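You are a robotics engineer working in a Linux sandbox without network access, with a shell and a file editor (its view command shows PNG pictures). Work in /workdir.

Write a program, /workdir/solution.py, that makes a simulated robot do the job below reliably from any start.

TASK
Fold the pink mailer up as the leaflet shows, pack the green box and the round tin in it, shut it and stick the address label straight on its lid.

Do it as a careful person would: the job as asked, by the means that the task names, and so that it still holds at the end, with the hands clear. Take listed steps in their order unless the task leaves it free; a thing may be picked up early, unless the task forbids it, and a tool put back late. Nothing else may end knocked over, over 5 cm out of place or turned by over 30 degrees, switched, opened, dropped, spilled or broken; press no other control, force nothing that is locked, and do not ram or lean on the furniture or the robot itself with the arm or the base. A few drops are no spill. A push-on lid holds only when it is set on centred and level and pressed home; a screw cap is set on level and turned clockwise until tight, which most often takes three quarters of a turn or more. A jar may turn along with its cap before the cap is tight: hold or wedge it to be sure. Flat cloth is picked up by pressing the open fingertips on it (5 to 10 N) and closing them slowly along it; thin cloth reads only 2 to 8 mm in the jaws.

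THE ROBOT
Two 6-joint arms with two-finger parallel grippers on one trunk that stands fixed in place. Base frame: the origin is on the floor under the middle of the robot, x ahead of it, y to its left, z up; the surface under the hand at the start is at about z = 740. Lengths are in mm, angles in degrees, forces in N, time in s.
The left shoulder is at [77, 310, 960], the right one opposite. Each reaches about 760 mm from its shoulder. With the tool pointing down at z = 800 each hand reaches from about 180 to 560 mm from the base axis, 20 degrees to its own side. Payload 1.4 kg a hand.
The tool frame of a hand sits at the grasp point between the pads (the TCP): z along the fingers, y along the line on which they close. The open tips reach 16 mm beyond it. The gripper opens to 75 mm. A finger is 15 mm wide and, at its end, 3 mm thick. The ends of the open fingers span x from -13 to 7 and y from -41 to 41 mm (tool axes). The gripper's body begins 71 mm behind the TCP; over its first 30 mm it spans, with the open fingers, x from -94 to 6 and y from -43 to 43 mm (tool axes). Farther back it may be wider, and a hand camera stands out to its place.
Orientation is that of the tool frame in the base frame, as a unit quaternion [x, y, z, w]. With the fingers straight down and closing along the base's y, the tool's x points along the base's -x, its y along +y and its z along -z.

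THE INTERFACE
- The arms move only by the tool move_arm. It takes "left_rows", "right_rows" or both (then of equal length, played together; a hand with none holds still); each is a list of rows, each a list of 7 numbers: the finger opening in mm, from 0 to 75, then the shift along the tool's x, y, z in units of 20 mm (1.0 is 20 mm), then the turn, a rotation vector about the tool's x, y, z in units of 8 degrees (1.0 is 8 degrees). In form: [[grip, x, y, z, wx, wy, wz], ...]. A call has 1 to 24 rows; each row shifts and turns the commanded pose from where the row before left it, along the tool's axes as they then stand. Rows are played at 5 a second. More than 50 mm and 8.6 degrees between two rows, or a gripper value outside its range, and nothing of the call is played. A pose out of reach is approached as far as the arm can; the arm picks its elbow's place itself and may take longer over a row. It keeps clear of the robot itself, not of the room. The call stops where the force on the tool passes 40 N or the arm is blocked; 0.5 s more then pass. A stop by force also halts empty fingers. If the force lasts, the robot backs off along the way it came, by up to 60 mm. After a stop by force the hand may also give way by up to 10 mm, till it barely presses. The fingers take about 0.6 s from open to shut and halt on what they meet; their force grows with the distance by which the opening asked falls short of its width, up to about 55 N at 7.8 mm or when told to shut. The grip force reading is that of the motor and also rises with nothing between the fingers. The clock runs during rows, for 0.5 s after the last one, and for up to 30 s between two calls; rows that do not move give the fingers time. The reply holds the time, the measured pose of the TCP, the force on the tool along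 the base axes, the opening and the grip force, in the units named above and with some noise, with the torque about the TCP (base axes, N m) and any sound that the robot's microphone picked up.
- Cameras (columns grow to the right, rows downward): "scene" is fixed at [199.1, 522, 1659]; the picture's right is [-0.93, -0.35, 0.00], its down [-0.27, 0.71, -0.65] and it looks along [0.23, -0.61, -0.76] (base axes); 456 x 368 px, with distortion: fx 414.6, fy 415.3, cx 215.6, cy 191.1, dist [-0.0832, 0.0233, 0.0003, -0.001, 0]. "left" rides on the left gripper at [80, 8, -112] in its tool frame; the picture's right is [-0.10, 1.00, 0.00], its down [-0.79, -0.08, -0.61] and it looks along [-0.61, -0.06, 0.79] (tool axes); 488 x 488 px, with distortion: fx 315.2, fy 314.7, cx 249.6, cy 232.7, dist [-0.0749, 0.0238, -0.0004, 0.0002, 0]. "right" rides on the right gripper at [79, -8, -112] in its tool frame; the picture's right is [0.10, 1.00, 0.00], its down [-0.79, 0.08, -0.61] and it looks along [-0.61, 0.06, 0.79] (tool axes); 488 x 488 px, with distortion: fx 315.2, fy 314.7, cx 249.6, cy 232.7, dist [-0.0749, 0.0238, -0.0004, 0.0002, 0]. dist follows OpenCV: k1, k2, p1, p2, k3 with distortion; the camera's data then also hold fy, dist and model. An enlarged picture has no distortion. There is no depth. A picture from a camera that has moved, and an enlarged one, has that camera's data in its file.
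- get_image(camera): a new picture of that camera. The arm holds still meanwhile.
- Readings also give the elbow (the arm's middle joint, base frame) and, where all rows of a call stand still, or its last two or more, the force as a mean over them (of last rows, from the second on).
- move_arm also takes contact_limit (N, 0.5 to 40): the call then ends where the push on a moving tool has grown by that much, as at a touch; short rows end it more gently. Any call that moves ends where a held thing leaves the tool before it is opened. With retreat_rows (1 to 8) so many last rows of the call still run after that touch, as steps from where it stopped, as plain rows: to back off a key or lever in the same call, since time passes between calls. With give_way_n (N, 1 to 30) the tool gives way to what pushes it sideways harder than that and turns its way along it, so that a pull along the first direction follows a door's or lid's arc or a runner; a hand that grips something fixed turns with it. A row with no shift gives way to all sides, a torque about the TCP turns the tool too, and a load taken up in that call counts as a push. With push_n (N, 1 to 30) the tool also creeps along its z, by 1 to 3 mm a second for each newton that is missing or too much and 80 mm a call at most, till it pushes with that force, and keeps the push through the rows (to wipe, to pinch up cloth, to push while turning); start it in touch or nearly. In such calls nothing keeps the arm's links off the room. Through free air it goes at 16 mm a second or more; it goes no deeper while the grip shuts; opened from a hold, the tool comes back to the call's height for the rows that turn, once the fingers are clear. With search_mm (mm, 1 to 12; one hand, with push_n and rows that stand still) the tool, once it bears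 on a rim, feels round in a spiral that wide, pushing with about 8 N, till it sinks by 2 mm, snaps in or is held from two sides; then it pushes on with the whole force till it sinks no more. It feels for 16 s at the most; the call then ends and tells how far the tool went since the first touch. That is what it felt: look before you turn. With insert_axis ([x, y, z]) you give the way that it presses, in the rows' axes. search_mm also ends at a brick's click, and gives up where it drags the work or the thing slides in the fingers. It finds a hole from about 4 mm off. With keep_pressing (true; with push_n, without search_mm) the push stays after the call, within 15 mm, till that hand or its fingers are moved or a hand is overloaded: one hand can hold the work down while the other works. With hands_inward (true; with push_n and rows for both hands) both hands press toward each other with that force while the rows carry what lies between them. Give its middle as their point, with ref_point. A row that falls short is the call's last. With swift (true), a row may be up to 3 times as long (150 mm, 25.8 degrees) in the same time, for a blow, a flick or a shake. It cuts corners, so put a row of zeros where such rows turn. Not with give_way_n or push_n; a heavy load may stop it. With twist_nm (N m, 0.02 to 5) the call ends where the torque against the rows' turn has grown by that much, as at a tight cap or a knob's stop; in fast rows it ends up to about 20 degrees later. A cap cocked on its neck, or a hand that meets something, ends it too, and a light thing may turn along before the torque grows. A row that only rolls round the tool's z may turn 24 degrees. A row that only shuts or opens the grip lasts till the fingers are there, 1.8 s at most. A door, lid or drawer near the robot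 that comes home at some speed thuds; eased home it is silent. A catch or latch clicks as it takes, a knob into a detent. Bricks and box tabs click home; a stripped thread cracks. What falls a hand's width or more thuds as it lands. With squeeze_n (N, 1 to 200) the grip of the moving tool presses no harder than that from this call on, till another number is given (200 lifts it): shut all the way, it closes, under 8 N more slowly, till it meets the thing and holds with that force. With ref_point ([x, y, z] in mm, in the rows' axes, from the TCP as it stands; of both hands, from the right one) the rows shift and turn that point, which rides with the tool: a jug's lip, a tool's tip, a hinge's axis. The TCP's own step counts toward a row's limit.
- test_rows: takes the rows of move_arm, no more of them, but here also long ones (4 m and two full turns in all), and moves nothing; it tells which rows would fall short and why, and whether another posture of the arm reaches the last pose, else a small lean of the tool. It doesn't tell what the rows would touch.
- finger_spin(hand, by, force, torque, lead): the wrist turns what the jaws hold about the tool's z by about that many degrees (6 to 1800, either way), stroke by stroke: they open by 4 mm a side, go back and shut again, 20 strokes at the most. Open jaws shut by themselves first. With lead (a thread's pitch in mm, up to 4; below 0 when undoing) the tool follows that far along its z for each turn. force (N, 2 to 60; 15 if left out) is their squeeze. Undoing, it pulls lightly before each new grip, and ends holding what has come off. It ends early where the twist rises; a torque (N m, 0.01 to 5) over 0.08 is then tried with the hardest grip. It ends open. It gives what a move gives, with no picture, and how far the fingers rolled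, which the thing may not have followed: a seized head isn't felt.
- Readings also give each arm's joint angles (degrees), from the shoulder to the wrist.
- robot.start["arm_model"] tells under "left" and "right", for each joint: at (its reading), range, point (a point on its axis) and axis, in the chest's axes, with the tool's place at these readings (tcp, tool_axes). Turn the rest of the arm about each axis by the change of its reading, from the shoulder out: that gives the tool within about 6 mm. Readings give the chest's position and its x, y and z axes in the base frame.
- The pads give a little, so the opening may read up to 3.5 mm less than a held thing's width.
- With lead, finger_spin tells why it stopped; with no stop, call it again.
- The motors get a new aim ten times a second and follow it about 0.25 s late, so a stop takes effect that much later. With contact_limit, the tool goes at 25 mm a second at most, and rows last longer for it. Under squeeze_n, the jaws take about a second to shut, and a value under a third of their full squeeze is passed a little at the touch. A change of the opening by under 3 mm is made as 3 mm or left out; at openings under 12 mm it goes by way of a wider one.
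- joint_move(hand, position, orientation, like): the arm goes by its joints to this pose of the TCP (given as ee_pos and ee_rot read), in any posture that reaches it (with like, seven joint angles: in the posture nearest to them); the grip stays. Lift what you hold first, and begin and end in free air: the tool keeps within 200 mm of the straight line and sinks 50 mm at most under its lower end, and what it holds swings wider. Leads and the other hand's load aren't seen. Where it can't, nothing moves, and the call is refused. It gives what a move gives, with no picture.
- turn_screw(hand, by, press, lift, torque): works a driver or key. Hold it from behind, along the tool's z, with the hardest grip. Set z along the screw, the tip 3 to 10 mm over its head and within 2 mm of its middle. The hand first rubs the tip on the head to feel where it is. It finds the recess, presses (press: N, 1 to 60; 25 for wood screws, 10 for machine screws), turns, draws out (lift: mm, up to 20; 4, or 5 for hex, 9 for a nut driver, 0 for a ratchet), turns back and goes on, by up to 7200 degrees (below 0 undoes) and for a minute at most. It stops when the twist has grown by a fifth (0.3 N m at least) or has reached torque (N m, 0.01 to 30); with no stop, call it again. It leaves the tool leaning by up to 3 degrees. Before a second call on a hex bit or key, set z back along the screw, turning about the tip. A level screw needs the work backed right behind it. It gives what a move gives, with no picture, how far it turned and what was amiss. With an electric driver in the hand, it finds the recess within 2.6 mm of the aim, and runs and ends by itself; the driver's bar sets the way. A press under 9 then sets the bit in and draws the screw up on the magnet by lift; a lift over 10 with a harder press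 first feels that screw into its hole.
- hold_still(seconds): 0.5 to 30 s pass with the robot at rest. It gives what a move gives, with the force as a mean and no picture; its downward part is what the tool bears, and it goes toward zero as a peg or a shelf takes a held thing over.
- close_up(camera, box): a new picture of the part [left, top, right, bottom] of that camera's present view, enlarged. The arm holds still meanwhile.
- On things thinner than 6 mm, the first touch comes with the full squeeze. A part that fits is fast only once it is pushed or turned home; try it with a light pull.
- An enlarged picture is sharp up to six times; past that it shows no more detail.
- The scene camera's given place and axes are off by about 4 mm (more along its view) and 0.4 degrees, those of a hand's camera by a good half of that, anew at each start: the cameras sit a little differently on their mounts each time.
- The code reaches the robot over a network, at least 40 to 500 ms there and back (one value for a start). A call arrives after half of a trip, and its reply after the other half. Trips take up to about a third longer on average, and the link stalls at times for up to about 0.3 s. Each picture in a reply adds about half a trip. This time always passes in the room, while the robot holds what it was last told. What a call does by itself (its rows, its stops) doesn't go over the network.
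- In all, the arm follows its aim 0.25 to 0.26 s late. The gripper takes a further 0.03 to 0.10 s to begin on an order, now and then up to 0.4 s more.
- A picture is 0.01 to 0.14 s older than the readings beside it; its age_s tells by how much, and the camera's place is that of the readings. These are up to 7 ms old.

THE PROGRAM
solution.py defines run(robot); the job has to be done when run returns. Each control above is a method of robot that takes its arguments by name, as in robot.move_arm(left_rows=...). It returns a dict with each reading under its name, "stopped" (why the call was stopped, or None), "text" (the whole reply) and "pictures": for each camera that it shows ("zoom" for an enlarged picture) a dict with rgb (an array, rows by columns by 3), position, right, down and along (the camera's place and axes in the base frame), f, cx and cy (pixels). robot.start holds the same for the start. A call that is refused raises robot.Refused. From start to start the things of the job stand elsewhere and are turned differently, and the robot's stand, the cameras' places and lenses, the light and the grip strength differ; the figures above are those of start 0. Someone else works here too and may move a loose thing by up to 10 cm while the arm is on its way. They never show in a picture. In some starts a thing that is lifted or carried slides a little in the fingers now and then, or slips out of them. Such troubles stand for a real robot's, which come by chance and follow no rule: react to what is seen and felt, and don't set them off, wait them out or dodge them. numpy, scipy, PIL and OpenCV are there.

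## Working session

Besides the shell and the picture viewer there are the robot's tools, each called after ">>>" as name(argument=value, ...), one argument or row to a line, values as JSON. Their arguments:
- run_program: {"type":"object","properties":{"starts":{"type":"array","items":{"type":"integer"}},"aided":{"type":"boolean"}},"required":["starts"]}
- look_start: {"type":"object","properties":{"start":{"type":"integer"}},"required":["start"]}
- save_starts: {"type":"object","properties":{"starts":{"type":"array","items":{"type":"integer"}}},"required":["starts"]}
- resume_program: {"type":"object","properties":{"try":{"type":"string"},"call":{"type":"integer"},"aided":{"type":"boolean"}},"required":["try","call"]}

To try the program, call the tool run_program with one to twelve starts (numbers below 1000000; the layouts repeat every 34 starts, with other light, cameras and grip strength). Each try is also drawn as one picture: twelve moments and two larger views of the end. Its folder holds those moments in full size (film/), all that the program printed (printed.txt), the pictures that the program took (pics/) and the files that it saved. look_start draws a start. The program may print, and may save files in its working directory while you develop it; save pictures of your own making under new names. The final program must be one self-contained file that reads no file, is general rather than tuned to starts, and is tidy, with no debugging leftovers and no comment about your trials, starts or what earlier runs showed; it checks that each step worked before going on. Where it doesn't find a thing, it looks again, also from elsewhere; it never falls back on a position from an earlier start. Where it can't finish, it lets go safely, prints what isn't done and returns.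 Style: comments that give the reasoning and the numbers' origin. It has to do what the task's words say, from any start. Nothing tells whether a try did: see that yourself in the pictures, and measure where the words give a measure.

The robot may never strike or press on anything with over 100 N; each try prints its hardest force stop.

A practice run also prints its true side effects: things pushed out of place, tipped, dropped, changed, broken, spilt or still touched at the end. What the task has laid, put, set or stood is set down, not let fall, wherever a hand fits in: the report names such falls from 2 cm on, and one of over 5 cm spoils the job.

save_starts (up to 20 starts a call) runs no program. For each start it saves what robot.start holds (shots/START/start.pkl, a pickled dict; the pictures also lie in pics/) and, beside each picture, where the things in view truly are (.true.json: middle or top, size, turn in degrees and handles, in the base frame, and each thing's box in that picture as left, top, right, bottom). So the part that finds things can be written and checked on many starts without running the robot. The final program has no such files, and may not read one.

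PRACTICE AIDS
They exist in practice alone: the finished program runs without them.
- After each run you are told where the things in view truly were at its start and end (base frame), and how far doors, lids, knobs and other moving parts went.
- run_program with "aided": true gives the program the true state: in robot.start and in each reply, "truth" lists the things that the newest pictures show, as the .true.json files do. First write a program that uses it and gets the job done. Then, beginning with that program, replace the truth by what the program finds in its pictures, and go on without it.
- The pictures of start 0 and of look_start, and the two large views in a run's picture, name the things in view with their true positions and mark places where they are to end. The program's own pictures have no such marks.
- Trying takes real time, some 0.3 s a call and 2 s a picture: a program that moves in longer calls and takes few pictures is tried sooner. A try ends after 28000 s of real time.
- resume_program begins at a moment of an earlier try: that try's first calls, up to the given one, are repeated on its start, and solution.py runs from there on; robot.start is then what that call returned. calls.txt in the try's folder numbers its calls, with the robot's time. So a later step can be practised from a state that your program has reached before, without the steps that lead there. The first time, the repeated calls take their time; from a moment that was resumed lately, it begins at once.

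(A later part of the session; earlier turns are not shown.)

```bash
cd /workdir; cat src/b_shape.py src/c_model.py src/d_see.py
```

```text
def hand_spheres(opening):
    """The gripper as spheres (x, y, z, radius) in tool axes, from its given size and its outline."""
    out = []
    for z, back, thick in ((12, -7, 3), (4, -14, 4), (-6, -23, 5.5), (-18, -33, 8), (-30, -44, 12),
                           (-43, -58, 17), (-57, -90, 23)):
        r = max(thick / 2, 2.5)
        for x in np.linspace(6 - r, back + r, int((6 - back) / max(1.6 * r, 9)) + 1):
            out += [(x, s * (opening + thick) / 2, z, r) for s in (-1, 1)]
    out += [(x, y, -77, 11) for x in np.linspace(-84, -4, 5) for y in np.linspace(-33, 33, 4)]
    out += [(-44, 0, z, 30) for z in (-105, -130, -155, -180)] + [(-84, 0, -97, 15)]
    out += [(x, 0, -122, 7) for x in (0, 15, 30, 45, 60)] + [(88, 0, -120, 17)]
    return np.array(out, float)


SHUT, SPREADING = hand_spheres(0), hand_spheres(1) - hand_spheres(0)


def hand_at(p, R, opening):
    spheres = SHUT + np.multiply.outer(opening, SPREADING)
    centres = spheres[..., :3] @ inverse(R) + p[..., None, :]
    return np.concatenate([centres, np.broadcast_to(SHUT[:, 3:], centres.shape[:-1] + (1,))], -1)


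def links_at(p, R, P, A):
    """Spheres of the wrist's motors, the forearm, the elbow and the upper arm, from what Arm.chain gives."""
    elbow, knuckle, axis = P[..., 2, :], P[..., 3, :], A[..., 3, :]
    wrist = p + R @ vec(-44, 0, -167)
    out, ridge = unit(P[..., 4, :] - wrist), unit(cross(knuckle - elbow, axis))
    spheres = [(wrist + out * d, 34) for d in (50, 68)] + [(knuckle + axis * d, 34) for d in (-12, 12)]
    spheres += [((wrist + out * 55) * (1 - f) + (knuckle + out * 25) * f, 26) for f in (0.5, 0.9)]
    spheres += [((elbow + ridge * 45) * (1 - f) + knuckle * f, 36) for f in np.linspace(0.1, 0.85, 6)]
    spheres += [(elbow * (1 - f) + P[..., 1, :] * f, 48) for f in np.linspace(-0.15, 1, 6)]
    return np.stack([np.concatenate([c, np.full(c.shape[:-1] + (1,), r)], -1) for c, r in spheres], -2)


def arm_at(chain, opening):
    return np.concatenate([hand_at(chain[0], chain[1], opening), links_at(*chain)], -2)


def sphere_gap(a, b):
    squares = (a[..., :3] ** 2).sum(-1)[..., None] + (b[..., :3] ** 2).sum(-1)[..., None, :] - 2 * a[..., :3] @ inverse(b[..., :3])
    return (np.sqrt(squares.clip(0)) - a[..., :, None, 3] - b[..., None, :, 3]).min((-1, -2))


def corner_gap(beyond, spheres):
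    """Least gap of spheres whose middles lie so far beyond each face of a square-edged body."""
    return (norm(np.maximum(beyond, 0)) + np.minimum(beyond.max(-1), 0) - spheres[..., 3]).min(-1)


def body_gap(spheres):
    """An arm's gap to where the robot refuses to go, as test_rows reports it: the stand (x < 155 and
    z < 852), the post on its axis, and 10 mm round the arm's own shoulder."""
    return np.min([corner_gap(spheres[..., :-2, [0, 2]] - [155, 852], spheres[..., :-2, :]),
                   (norm(spheres[..., :2]) - spheres[..., 3]).min(-1),
                   sphere_gap(spheres[..., :-14, :], spheres[..., -3:, :]) - 10], 0)


class Block:
    """A level box: its middle, the bearing of its first side, and its size."""

    def __init__(self, centre, yaw, size):
        self.centre, self.yaw, self.size = np.array(centre, float), yaw, np.array(size, float)

    def at(self, *offset):
        return self.centre + rz(self.yaw) @ offset

    def gap(self, spheres):
        return corner_gap(np.abs((spheres[..., :3] - self.centre) @ rz(self.yaw)) - self.size / 2, spheres)


# ---------------------------------------------------------------------------- the mailer
# Its own axes: u runs towards the lid, v to the left, z up, from the table under the base's middle.

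CARD = 2.8  # thickness of the board


class Panel:
    """A convex piece of the flat blank, hinged to its parent along a line through `hinge`."""

    def __init__(self, parent, hinge, out, outline):
        self.parent, self.hinge, self.out = parent, vec(*hinge, CARD / 2), vec(*out, 0)
        self.axis = cross(self.out, UP)
        corners = np.c_[outline, np.full(len(outline), CARD / 2)]
        if cross(corners, np.roll(corners, -1, 0))[:, 2].sum() < 0:
            corners = corners[::-1]
        sides = np.roll(corners, -1, 0) - corners
        self.corners, self.normals = corners, unit(cross(sides, UP))
        self.offsets = (corners * self.normals).sum(1)
        steps = [(k, (np.arange(n) + 0.5) / n) for k, n in enumerate(np.round(norm(sides) / 6).astype(int)) if n]
        self.rim = np.vstack([corners[k] + np.outer(f, sides[k]) for k, f in steps])
        self.rim_normals = np.vstack([np.tile(self.normals[k], (len(f), 1)) for k, f in steps])
        face = grid(np.arange(-108, 270, 18), np.arange(-207, 210, 18), [CARD / 2])
        self.face = face[self.beside(face) < -2]

    def beside(self, points):
        """How far points of the flat blank lie outside this panel."""
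        return (points @ self.normals.T - self.offsets).max(-1)


def blank():
    """The panels, measured on pictures of the flat blank."""
    def both(half):
        return half + [(u, -v) for u, v in half[::-1]]

    rounding = [(250 + 18.5 * cosd(a), 54 + 18.5 * sind(a)) for a in np.linspace(90, 0, 5)]
    panels = {
        "base": Panel(None, (0, 0), (1, 0), both([(-54, 88.3), (54, 88.3)])),
        "front": Panel("base", (-54, 0), (-1, 0), both([(-111.5, 85.3), (-54, 85.3)])),
        "back": Panel("base", (54, 0), (1, 0), both([(54, 85.3), (111.8, 85.3)])),
        "lid": Panel("back", (112, 0), (1, 0), both([(112, 77.5), (216, 77.5)])),
        "tuck": Panel("lid", (216, 0), (1, 0), both([(216, 72.5)] + rounding)),
    }
    ear = [(57, 85.3), (57, 131), (61, 135), (94.5, 135), (108.5, 110.3), (110.3, 85.3)]
    wing = [(114, 77.5), (119, 92), (126, 102), (136, 110.5), (159, 126), (193, 126), (209, 77.5)]
    for side, s in SIGN.items():
        for name, parent, crease, outline in (
                ("front ear", "front", 85, [(-u, v) for u, v in ear]),
                ("back ear", "back", 85, ear),
                ("wing", "lid", 77, wing),
                ("outer", "base", 88.3, [(-55.5, 88.3), (-55.5, 146.3), (55.5, 146.3), (55.5, 88.3)]),
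                ("top", side + " outer", 146.3, [(-51.2, 146.3), (-51, 153.1), (51, 153.1), (51.2, 146.3)]),
                ("inner", side + " top", 153.1, [(-51, 153.1), (-48.4, 209.4), (48.4, 209.4), (51, 153.1)])):
            panels[f"{side} {name}"] = Panel(parent, (0, s * crease), (0, s), [(u, s * v) for u, v in outline])
    for name, panel in panels.items():
        # A rim point is on a cut edge unless the panel's parent or child goes on from there.
        kin = [p for n, p in panels.items() if n == panel.parent or p.parent == name]
        panel.cut = np.min([p.beside(panel.rim + panel.rim_normals) for p in kin], 0) > 0
        panel.line = [name] + (panels[panel.parent].line if panel.parent else [])
    return panels


PANELS = blank()


class Mailer:
    """Where the mailer's base lies, and how far each crease is folded (degrees from flat)."""

    def __init__(self, origin, R, folds=None):
        self.origin, self.R = np.array(origin, float), R
        self.folds = {name: 0.0 for name in PANELS} | (folds or {})
        self.yaw = atand(R[1, 0], R[0, 0])
        # For each panel (R, t), which take a point of the flat blank to where it now is.
        self.frames = {}
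        creases = turn([panel.axis * self.folds[name] for name, panel in PANELS.items()])
        for (name, panel), crease in zip(PANELS.items(), creases):
            Q, t = self.frames.get(panel.parent, (R, self.origin))
            self.frames[name] = Q @ crease, t + (Q - Q @ crease) @ panel.hinge

    def folded(self, folds):
        return Mailer(self.origin, self.R, self.folds | folds)

    def placed(self, x, y, yaw):
        return Mailer((x, y, TABLE), rz(yaw), self.folds)

    @property
    def place(self):
        return vec(*self.origin[:2], self.yaw)

    def at(self, *point):
        return self.origin + self.R @ point

    def spot(self, name, u, v):
        """Where this point of the flat blank now is."""
        R, t = self.frames[name]
        return R @ [u, v, CARD / 2] + t

    def points(self, kind):
        """All the panels' rim or face points."""
        return np.vstack([getattr(PANELS[name], kind) @ R.T + t for name, (R, t) in self.frames.items()])

    def gap(self, spheres):
        gaps = []
        for name, (R, t) in self.frames.items():
            p = (spheres[..., :3] - t) @ R
            gaps.append(np.hypot(np.maximum(PANELS[name].beside(p), 0), p[..., 2] - CARD / 2) - spheres[..., 3])
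        return np.min(gaps, 0).min(-1) - CARD / 2

    def hits(self, eye, points):
        """For each panel and point: how far before the point the ray from the eye meets the panel
        (below 0: behind the point; NaN: it misses)."""
        out = []
        for name, (R, t) in self.frames.items():
            start, way = (eye - t) @ R, (points - eye) @ R
            share = (CARD / 2 + np.sign(start[2]) * CARD / 2 - start[2]) / (way[:, 2] + 1e-9)
            inside = (PANELS[name].beside(start + share[:, None] * way) < 0) & (share > 0)
            out.append(np.where(inside, (1 - share) * norm(way), np.nan))
        return np.array(out)

    def edges(self, eye):
        """Where pink ends, seen from the eye: along the silhouette, and on both sides of a cut edge,
        whose flutes are cream. Gives points, ways out of the pink, and each one's panel number."""
        rim, out, face, cut, owner = (np.concatenate(part) for part in zip(*[
            (p.rim @ R.T + t, p.rim_normals @ R.T, np.tile(R[:, 2], (len(p.rim), 1)), p.cut, np.full(len(p.rim), k))
            for k, (p, (R, t)) in enumerate(zip(PANELS.values(), self.frames.values()))]))
        sight = unit(eye - rim)
        facing = (face * sight).sum(1)
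        near = rim + face * np.sign(facing)[:, None] * CARD / 2
        far = 2 * rim - near
        across = unit(cross(cross(face, out), sight))
        across *= np.sign((across * out).sum(1))[:, None]
        others = np.arange(len(PANELS))[:, None] != owner
        shown = ~((self.hits(eye, near) > 2) & others).any(0) & (np.abs(facing) > 0.2)
        cream = cut & ((out * sight).sum(1) > 0.45)
        beyond = np.where(others, self.hits(eye, np.where(cream[:, None], far, near) + 2.5 * across), np.nan)
        backed, covered = np.isfinite(beyond).any(0), (beyond > -2.5).any(0)
        first, second = shown & (cream | ~backed) & ~covered, shown & cream & backed & ~covered
        return (np.vstack([near[first], far[second]]), np.vstack([across[first], -across[second]]),
                np.r_[owner[first], owner[second]])


# ---------------------------------------------------------------------------- seeing

def sample(image, pixels, outside=0.0):
    return map_coordinates(image, np.moveaxis(pixels[..., ::-1], -1, 0), order=1, cval=outside)


def pick(mask, pixels):
    """The mask's values at the nearest pixels; 0 outside the picture."""
    k = (pixels + 1.5).clip(0, np.array(mask.shape[::-1]) + 1).astype(int)
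    return np.pad(mask, 1)[k[..., 1], k[..., 0]]


class View:
    """A picture, the place of its camera, and the robot's spheres that may hide things in it."""

    def __init__(self, picture, robot):
        self.rgb = np.asarray(picture["rgb"])
        self.eye = np.array(picture["position"], float)
        self.R = Rotation.from_matrix(np.array([picture[k] for k in ("right", "down", "along")]).T).as_matrix()
        self.focal = vec(picture["f"], picture.get("fy", picture["f"]))
        self.middle = vec(picture["cx"], picture["cy"])
        self.dist = np.array(picture.get("dist", np.zeros(5)), float)
        self.robot = robot
        # Red plus blue over green tells the board from the table, the wall and white paper
        # in any light: it reads 0.19 to 0.35 of red plus green on the board and under 0.06 on those.
        # In an overexposed picture red cannot pass 255, which leaves less of the difference.
        r, g, b = cv2.split(cv2.GaussianBlur(self.rgb.astype(np.float32), (0, 0), 0.7))
        self.tint = r + b - 2 * g
        room = 0.62 * np.maximum(255 - g, 9)
        self.pink = (self.tint > np.minimum(0.115 * (r + g), room)) & (r - g > np.minimum(18, room)) & (b > 0.8 * g)
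        # The gripper, the stand and the feeder are nearly black, and may hide the board's edge.
        dark = cv2.erode((np.maximum(r, g) < 85).astype(np.uint8), np.ones((5, 5)))
        self.dark = cv2.dilate(dark, np.ones((13, 13))) > 0
        self.border = None

    def project(self, points):
        d = (points - self.eye) @ self.R
        xy = (d[..., :2] / np.maximum(d[..., 2:], 1e-3)).clip(-1.5, 1.5)
        k1, k2, p1, p2, _ = self.dist
        r2 = (xy ** 2).sum(-1, keepdims=True)
        xy = xy * (1 + k1 * r2 + k2 * r2 ** 2 + 2 * (xy @ [p2, p1])[..., None]) + r2 * [p2, p1]
        return xy * self.focal + self.middle

    def onto(self, pixels, z):
        """The points at height z that these pixels show."""
        xy = cv2.undistortPoints(((pixels - self.middle) / self.focal).reshape(-1, 1, 2), np.eye(3), self.dist)
        rays = np.c_[xy[:, 0], np.ones(len(xy))] @ self.R.T
        return self.eye + rays * (z - self.eye[2]) / np.minimum(rays[:, 2:], -1e-3)

    def within(self, pixels):
        return ((pixels > 3) & (pixels < np.array(self.rgb.shape[1::-1]) - 4)).all(-1)

    def sees(self, points, margin=5):
        """Which points are in the picture, and not behind the robot or within margin of its outline."""
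        rays, centres = points - self.eye, self.robot[:, :3] - self.eye
        along = unit(rays) @ centres.T
        near = (centres ** 2).sum(1) - along ** 2 < (self.robot[:, 3] + margin * np.minimum(along / 200, 1)) ** 2
        pixels = self.project(points)
        return self.within(pixels) & ~pick(self.dark, pixels) & ~(near & (along > 25) & (along < norm(rays)[:, None] + 5)).any(1)

    def contour(self):
        """The border of the pink, to a part of a pixel: points and ways out of it."""
        if self.border is None:
            mask = self.pink.astype(np.uint8)
            pixels = np.argwhere((mask > cv2.erode(mask, cv2.getStructuringElement(cv2.MORPH_CROSS, (3, 3)))) & ~self.dark)[:, ::-1]
            soft = cv2.GaussianBlur(mask.astype(np.float32), (0, 0), 1.3)
            ways = -unit(np.stack([cv2.Sobel(soft, -1, *d)[pixels[:, 1], pixels[:, 0]] for d in ((1, 0), (0, 1))], -1))
            steps = np.arange(-2.5, 3.6, 0.5)
            profile = sample(self.tint, pixels[:, None] + steps[:, None] * ways[:, None])
            fall = profile[:, :-2] - profile[:, 2:]
            weight = np.maximum(fall - 0.5 * fall.max(1, keepdims=True), 1e-6)
            points = pixels + (weight @ steps[1:-1] / weight.sum(1))[:, None] * ways
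            self.border = np.vstack([points, [-1e3, -1e3]]), np.vstack([ways, [1, 0]])
        return self.border


def search(views, mailer, places):
    """Of these places (x, y, yaw), the one where the most of the mailer falls on pink."""
    local = (mailer.points("face") - mailer.origin) @ mailer.R
    points = local @ inverse(rz(places[:, 2])) + np.c_[places[:, :2], np.full(len(places), mailer.origin[2])][:, None]
    score = np.zeros(len(places))
    for view in views:
        # A miss counts double, unless the robot may be in the way there.
        value = np.where(view.pink, 1, -2).astype(np.int8)
        hidden = view.dark.astype(np.uint8)
        for pixel, depth, radius in zip(view.project(view.robot[:, :3]), (view.robot[:, :3] - view.eye) @ view.R[:, 2], view.robot[:, 3]):
            if depth > 25:
                cv2.circle(hidden, pixel.astype(int).tolist(), int(view.focal[0] * (radius + 4) / depth), 1, -1)
        score += pick(np.where((hidden > 0) & ~view.pink, 0, value), view.project(points)).sum(1)
    return mailer.placed(*places[score.argmax()])


def around(place, reach, step, swing, turn_step):
    shifts = np.arange(-reach, reach + 0.1, step)
    return place + grid(shifts, shifts, np.arange(-swing, swing + 0.1, turn_step))


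def fit(views, guess, loose=None, free=(8, 8, 0.3, 0.1, 0.1, 4), gates=(12, 9, 6, 4, 3, 2, 1.5)):
    """Moves the model until its edges lie on those in the pictures. `free` is how far the guess may
    be off (shift, then turn, along x, y, z), `loose` the same for named creases; edges are matched
    within the gates (mm). The result has `support`, the share of its visible edges that was found,
    `found`, their number, and `doubt`, the covariance of the pose and those creases."""
    loose = loose or {}
    prior = 1 / np.r_[free, list(loose.values())] ** 2
    moves = np.array([[name in panel.line for name in loose] for panel in PANELS.values()]).reshape(len(PANELS), -1)
    x, mailer = np.zeros(len(prior)), guess
    for gate in gates:
        normal, pull, misses = np.diag(prior), -prior * x, []
        for view in views:
            points, ways, owner = mailer.edges(view.eye)
            keep = view.sees(points)
            points, ways, owner = points[keep], ways[keep], owner[keep]
            pixels = view.project(points)
            step = view.project(points + ways) - pixels
            scale, (border, border_ways) = norm(step), view.contour()
            # Nearest in place and direction: a quarter turn counts like twice the gate.
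            weight = 1.4 * gate * (np.median(scale) if len(scale) else 1)
            far, nearest = cKDTree(np.c_[border, weight * border_ways]).query(np.c_[pixels, weight * unit(step)])
            slope = np.stack([((view.project(points + d) - pixels) * border_ways[nearest]).sum(1) for d in np.eye(3)], -1)
            slope = np.maximum((slope * ways).sum(1), 0.3 * scale)
            miss = ((border[nearest] - pixels) * border_ways[nearest]).sum(1) / slope
            miss = np.where(far < 1.6 * gate * scale + 1.5, miss, 99)
            columns = [ways, np.radians(cross(points - mailer.origin, ways))]
            for k, name in enumerate(loose):
                R, t = mailer.frames[name]
                lever = cross(points - R @ PANELS[name].hinge - t, ways) @ (R @ PANELS[name].axis)
                columns.append(np.radians(lever * moves[owner, k])[:, None])
            J = np.hstack(columns)
            trust = np.maximum(1 - (miss / (1.6 * gate)) ** 2, 0) ** 2 / (0.7 + gate / 4) ** 2
            normal, pull = normal + (J.T * trust) @ J, pull + J.T @ (trust * miss)
            misses.append(miss)
        x = x + np.linalg.solve(normal, pull)
        mailer = Mailer(guess.origin + x[:3], turn(x[3:6]) @ guess.R,
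                        guess.folds | {name: guess.folds[name] + d for name, d in zip(loose, x[6:])})
    misses = np.abs(np.concatenate(misses))
    mailer.found = (misses < 1.6).sum()
    mailer.support, mailer.doubt = mailer.found / max(len(misses), 1), np.linalg.inv(normal)
    return mailer
```

```bash
cd /workdir; cat src/e_hands.py src/f_calibrate.py src/g_bench.py
```

```text
# ---------------------------------------------------------------------------- moving

class At:
    """A point of a hand's way: the middle between the fingertips, the tool's axes, the opening, and
    the force (N) and torque (N mm) that the fingertips are to exert there."""

    def __init__(self, tip, R, grip, push=(0, 0, 0), twist=(0, 0, 0)):
        self.tip, self.R, self.grip = np.array(tip, float), R, grip
        self.push, self.twist = np.array(push, float), np.array(twist, float)

    def but(self, **changes):
        return At(**vars(self) | changes)

    def off(self, *shift, out=0.0, grip=None):
        """Without force, shifted, and drawn back along the fingers by `out`."""
        return At(self.tip + (shift or 0) - out * self.R[:, 2], self.R, self.grip if grip is None else grip)

    def into(self, side, origin, yaw):
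        """A point of a left hand's way in a thing's own axes, as this hand's in the base frame."""
        mirror = np.diag([1, SIGN[side], 1])
        M = rz(yaw) @ mirror
        return At(origin + M @ self.tip, M @ self.R @ mirror, self.grip, M @ self.push, SIGN[side] * M @ self.twist)

    def towards(self, goal, share):
        a, b = vars(self), vars(goal)
        return At(R=self.R @ turn(share * turn_of(self.R.T @ goal.R)), **{k: a[k] + share * (b[k] - a[k]) for k in a if k != "R"})


def stack(way, name):
    return np.array([getattr(at, name) for at in way], float)


class Track:
    """One row for each way point, with the joint angles to command there."""

    def __init__(self, arm, way, rests=None):
        rests = arm.solve(stack(way, "tip"), stack(way, "R")) if rests is None else rests
        self.way, self.aims = way, arm.allowed(rests + arm.lead(rests, stack(way, "push"), stack(way, "twist")))


class Hands:
    """Moves both hands and takes their pictures, in true (calibrated) coordinates."""

    FRICTION = vec(0.12, 0.38, 0.35, 0.25, 0.2, 0.17)  # degrees by which each joint trails when it moves

    def __init__(self, robot):
        self.robot, self.reply, self.heard = robot, robot.start, ""
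        self.arm = {side: Arm(robot.start, side) for side in SIDES}
        self.goal = {side: At(*self.pose(side), self.width(side)) for side in SIDES}
        # The last command is the wished joint angles, plus friction's lag on the side `slack` (-1 to 1)
        # to which each joint last moved, plus a trim for what the joints are found to be off besides.
        self.aim, self.wish, self.slack, self.trim = ({side: np.zeros(6) for side in SIDES} for _ in range(4))
        self.adrift = set()
        for side in SIDES:
            self.anchor(side)

    def joints(self, side):
        return np.array(self.reply[side + "_joint angles"])[Arm.USED]

    def pose(self, side, q=None):
        p, R = self.arm[side].real(self.joints(side) if q is None else q)[:2]
        return p + TIP * R[:, 2], R

    def width(self, side):
        return float(self.reply[side + "_width"])

    def spheres(self, side):
        return arm_at(self.arm[side].real(self.joints(side)), self.width(side))

    def halted(self, side):
        """After a stop the command is the pose that was measured then, a few millimetres from this one."""
        self.aim[side] = self.wish[side] = self.joints(side)
        self.goal[side] = At(*self.pose(side), self.goal[side].grip)
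        self.adrift.add(side)

    def anchor(self, side):
        """Rows are steps from the last command. In free air, a joint move makes that known exactly."""
        self.halted(side)
        p, R = self.arm[side].chain(self.aim[side])[:2]
        with suppress(self.robot.Refused):
            self.reply = self.robot.joint_move(hand=side, position=p.tolist(), like=np.insert(self.aim[side], 2, 0).tolist(),
                                               orientation=Rotation.from_matrix(R).as_quat().tolist())
            self.adrift.remove(side)

    def commands(self, side, wishes):
        slacks = []
        for step in np.diff(np.vstack([self.wish[side], wishes]), axis=0):
            self.slack[side] = (self.slack[side] + step / 0.15).clip(-1, 1)
            slacks.append(self.slack[side])
        return self.arm[side].allowed(wishes + self.trim[side] + self.FRICTION * slacks)

    def retrim(self, side):
        """For a hand that has come to rest in free air: the next move makes up for what it is off."""
        miss = self.wish[side] - self.joints(side)
        self.trim[side] = (self.trim[side] + 0.5 * miss * (np.abs(self.slack[side]) == 1)).clip(-1.5, 1.5)
        self.wish[side] = self.joints(side)

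    def track(self, side, way, speed):
        """Straight lines through the way points. A newton moves the command by up to 7 mm, so a
        change of force is spread over several rows too."""
        rows, here = [], self.goal[side]
        for goal in way:
            n = int(np.ceil(max(norm(goal.tip - here.tip) / (0.2 * speed), norm(turn_of(here.R.T @ goal.R)) / 7,
                                norm(goal.push - here.push) / 2.5, 1) - 1e-3))
            rows += [here.towards(goal, (k + 1) / n) for k in range(n)]
            here = goal
        return Track(self.arm[side], rows)

    def play(self, tracks, **options):
        """Plays tracks for one hand or both together. Gives the number of rows that are left when
        the robot stops early, and why it did."""
        length = max(len(track.way) for track in tracks.values())
        for first in range(0, length, 24):
            rows, numbers, aims = {}, {}, {}
            for side, track in tracks.items():
                k = numbers[side] = np.arange(first, min(first + 24, length)).clip(0, len(track.way) - 1)
                aims[side] = self.commands(side, track.aims[k])
                p, R = self.arm[side].chain(np.vstack([self.aim[side], aims[side]]))[:2]
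                back = inverse(R[:-1])
                rows[side + "_rows"] = np.c_[stack(track.way, "grip")[k].clip(0, 75), apply(back, np.diff(p, axis=0)) / 20,
                                             turn_of(back @ R[1:]) / 8]
            steps = np.vstack(list(rows.values()))
            if norm(steps[:, 1:4]).max() > 2.45 or norm(steps[:, 4:]).max() > 1.06:
                options = options | {"swift": True}
            try:
                self.reply = self.robot.move_arm(**{name: r.tolist() for name, r in rows.items()}, **options)
            except self.robot.Refused as why:
                return length - first, str(why)
            self.heard += "".join(re.findall(r"heard:.*", self.reply["text"]))
            for side, k in numbers.items():
                self.aim[side], self.wish[side], self.goal[side] = aims[side][-1], tracks[side].aims[k[-1]], tracks[side].way[k[-1]]
            stop = re.search(r"(?:stopped in|out of reach).*?row (\d+).*", self.reply["text"])
            if stop or self.reply["stopped"]:
                why = stop[0] if stop else self.reply["stopped"]
                for side in SIDES:
                    self.halted(side)
                return length - first - (int(stop[1]) - 1 if stop else 0), why
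        return 0, None

    def wait(self, seconds):
        self.reply = self.robot.hold_still(seconds=seconds)

    def view(self, camera):
        """A new picture; a hand's camera gets its calibrated place."""
        view = View(self.robot.get_image(camera=camera)["pictures"][camera], np.vstack([self.spheres(side) for side in SIDES]))
        if camera in SIDES:
            view.side, view.joints = camera, self.joints(camera)
            p, R = self.arm[camera].chain(view.joints)[:2]
            view.mount = R.T @ (view.eye - p), R.T @ view.R
            view.eye, view.R = self.arm[camera].camera(view.joints, view.mount)
        return view


def calibrate(arms, sights, place):
    """Finds the arms' errors and the blank's place (x, y, yaw) with which all sights agree. A sight
    is a hand's view with the flat blank fitted to it. Gives the place and each sight's misfit."""
    usual, spread, n = np.tile(Arm.USUAL, 2), np.tile(Arm.SPREAD, 2), len(Arm.USUAL)
    # Besides the fit's own doubt, the joints repeat to about 0.4 mm and 0.1 degrees.
    weights = np.array([np.linalg.cholesky(np.linalg.inv(blank.doubt + np.diag([0.16] * 3 + [0.01] * 3))).T for _, blank in sights])
    seen = np.array([(blank.origin - view.eye) @ view.R for view, blank in sights])
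    turned = np.array([view.R.T @ blank.R for view, blank in sights])
    joints, *mounts = (np.array(part) for part in zip(*[(view.joints, *view.mount) for view, _ in sights]))
    own = [np.array([view.side == side for view, _ in sights]) for side in SIDES]

    def misfits(x):
        eye, R = np.zeros((len(sights), 3)), np.zeros((len(sights), 3, 3))
        for side, k, errors in zip(SIDES, own, np.split(usual + spread * x[3:], 2)):
            eye[k], R[k] = arms[side].camera(joints[k], [part[k] for part in mounts], errors)
        return apply(weights, np.c_[eye + apply(R, seen) - [*x[:2], TABLE], turn_of(R @ turned @ rz(-x[2]))])

    x = np.r_[place, (np.r_[arms["left"].errors, arms["right"].errors] - usual) / spread]
    trust = np.ones((len(sights), 1))
    for _ in range(3):  # a sight that disagrees with the rest loses its weight
        x = least_squares(lambda x: np.r_[(trust * misfits(x)).ravel(), x[3:]], x, method="lm", ftol=1e-3).x
        trust = 1 / np.hypot(1, norm(misfits(x)) / 5)[:, None]
    for side, errors in zip(SIDES, np.split(usual + spread * x[3:], 2)):
        arms[side].errors = errors
    return x[:3], norm(misfits(x))


# ---------------------------------------------------------------------------- the bench

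def chroma(view):
    """The logarithms of red and of blue over green; shade and exposure leave them alone."""
    c = np.log(cv2.GaussianBlur(view.rgb.astype(np.float32), (0, 0), 0.7) + 1)
    return c[..., [0, 2]] - c[..., 1:2]


def table_colour(views):
    """The table's chroma in one camera, taken from a band round the flat blank."""
    bands = []
    for view in views:
        away = cv2.distanceTransform((~view.pink).astype(np.uint8), cv2.DIST_L2, 3)
        bands.append(chroma(view)[(away > 6) & (away < 14) & ~view.dark & (view.rgb.max(-1) < 250)])
    return np.median(np.vstack(bands), 0)


def colour_masks(view, table):
    """Against the table's chroma, white and grey read (0.10, -0.09) and the green box (-0.3, -0.19)."""
    red, blue = np.moveaxis(chroma(view) - table, -1, 0)
    light = cv2.GaussianBlur(view.rgb[..., 1], (0, 0), 0.7).astype(float)
    bare = (np.hypot(red, blue) < 0.065) & (light > 85)
    level = np.median(light[bare]) if bare.sum() > 2000 else 1.05 * np.median(light[view.pink | (light > 120)])
    pale = (red - blue > 0.085) & (red > 0) & (red < 0.25)
    # Blur gives the dark box's outermost pixel the colour of its brighter surroundings.
    green = cv2.dilate(((red + blue < -0.2) & (blue < -0.03) & (light > 12)).astype(np.uint8), np.ones((3, 3)))
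    return {"bare": bare & (light > 0.6 * level), "dark": light < 0.7 * level, "green box": green,
            "tin": pale & (light > 0.55 * level), "label": pale & (light > min(1.02 * level, 235))}


BOX_CORNERS = grid([-0.5, 0.5], [-0.5, 0.5], [-0.5, 0.5])
ROUND = np.c_[cosd(np.arange(0, 360, 15)), sind(np.arange(0, 360, 15))]
# Each thing's size, the height of its middle over the table, and the corners of what shows of it
# (the tin's side mirrors the table, so only its lid counts).
THINGS = {"green box": (vec(106, 41, 18), 9, BOX_CORNERS),
          "tin": (vec(44, 44, 17), 8.5, np.c_[ROUND / 2, np.full(len(ROUND), 0.5)]),
          "label": (vec(80, 60, 0.3), 75.3, BOX_CORNERS)}


def spot(view, masks, name, floor=TABLE):
    """The patch of the thing's colour whose outline fits its shape best, as a Block; None if none fits
    to 2 mm. Outlines are compared by how far they reach in each of 24 directions."""
    size, height, corners = THINGS[name]
    mask = cv2.morphologyEx(masks[name].astype(np.uint8), cv2.MORPH_OPEN, cv2.getStructuringElement(cv2.MORPH_ELLIPSE, (5, 5)))
    found = []
    for patch in cv2.findContours(mask, cv2.RETR_LIST, cv2.CHAIN_APPROX_NONE)[0]:
        pixels = patch[:, 0].astype(float)
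        if len(pixels) < 40 or not view.within(pixels).all():
            continue
        middle, sides, yaw = cv2.minAreaRect(view.onto(pixels, floor + height + size[2] / 2)[:, :2].astype(np.float32))
        if not 0.75 < max(sides) / size[0] < 1.8 or not 0.75 < min(sides) / size[1] < 1.8:
            continue
        reach, scale = (pixels @ ROUND.T).max(0) + 0.5, norm(view.eye - [*middle, floor]) / view.focal[0]

        def misses(x):
            return scale * ((view.project(corners * size @ rz(x[2]).T + [*x[:2], floor + height]) @ ROUND.T).max(0) - reach)

        best = least_squares(misses, [*middle, yaw + 90 * (sides[0] < sides[1])], loss="soft_l1")
        block = Block((*best.x[:2], floor + height), wrap(best.x[2], 180), size)
        block.misfit, block.range = np.sqrt(np.mean(best.fun ** 2)), scale * view.focal[0]
        # Other white cards do not lie on a dark feeder.
        beside = view.project(block.centre + grid([10, 30, 50], [-42, 42], [0]) @ rz(block.yaw).T)
        if block.misfit < 2 and (name != "label" or pick(masks["dark"], beside).mean() > 0.6):
            found.append(block)
    return min(found, key=lambda block: block.misfit, default=None)


class Bench:
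    """What stands round the mailer: heights over a grid of the table, and a few known blocks."""

    CELL, CORNER, SHAPE = 10.0, vec(60, -700, TABLE), (85, 141, 40)
    CELLS = CORNER + CELL * grid(range(SHAPE[0]), range(SHAPE[1]), [0])

    def __init__(self, heights, edge=0.0):
        self.heights, self.edge, self.blocks = heights.reshape(self.SHAPE[:2]), edge, {}
        solid = self.CELL * np.arange(self.SHAPE[2]) < self.heights[..., None]
        self.field = self.CELL * (distance_transform_edt(~solid) - distance_transform_edt(solid).clip(1) + 0.5)

    def gap(self, spheres, skip=()):
        cells = np.moveaxis((spheres[..., :3] - self.CORNER) / self.CELL, -1, 0)
        gap = (map_coordinates(self.field, cells, order=1, mode="nearest") - spheres[..., 3]).min(-1)
        return np.min([gap] + [block.gap(spheres) for name, block in self.blocks.items() if name not in skip], 0)

    def note(self, name, block):
        self.blocks[name] = block
        if name == "label":  # it sticks out 25 mm from the top of its feeder
            self.blocks["feeder"] = Block(block.at(43, 0, -38), block.yaw, (118, 120, 75))


def survey(views, masks, blank, things):
    """The bench as these views show it: there is free air along every ray that ends on bare table."""
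    levels = np.arange(0, 101, 10)
    voxels = Bench.CELLS[:, None] + np.outer(levels, UP)
    flat = np.c_[Bench.CELLS, np.zeros(len(Bench.CELLS))][:, None]
    free, under = np.zeros(voxels.shape[:2], bool), blank.gap(flat) < 8
    for view, mask in zip(views, masks):
        # Opening the mask drops small blue patches, as on the leaflet; closing it drops the thin leads.
        bare = cv2.morphologyEx(mask["bare"].astype(np.uint8), cv2.MORPH_OPEN, np.ones((9, 9))) > 0
        free |= pick(bare, view.project(voxels)) & (norm(voxels - view.eye) < 3 * (view.eye[2] - voxels[..., 2]))
    clear = free[:, 0] | under
    for name, block in things.items():  # these have blocks of their own
        block = Block(block.at(43, 0, -75), block.yaw, (150, 150, 9)) if name == "label" else block
        clear |= block.gap(flat) < 25
    clear = clear.reshape(Bench.SHAPE[:2])
    x = Bench.CELLS[:, 0].reshape(clear.shape)
    edge = np.percentile(x[free[:, 0].reshape(clear.shape).argmax(0), 0][50:95], 20)
    clear |= x < edge + 40
    heights = np.where(free.any(1), levels[free.argmax(1)], 110).reshape(clear.shape)
    # What hides the table's far side is taken for an easel that leans back at 65 degrees.
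    behind = x - np.maximum.accumulate(np.where(clear, x, 0), 0)
    heights = np.where(heights > 100, np.where(x > 450, np.maximum(110, 20 + 2.2 * behind), 110), heights)
    bench = Bench(np.where(clear, 0, heights), edge)
    for name, block in things.items():
        bench.note(name, block)
    return bench
```

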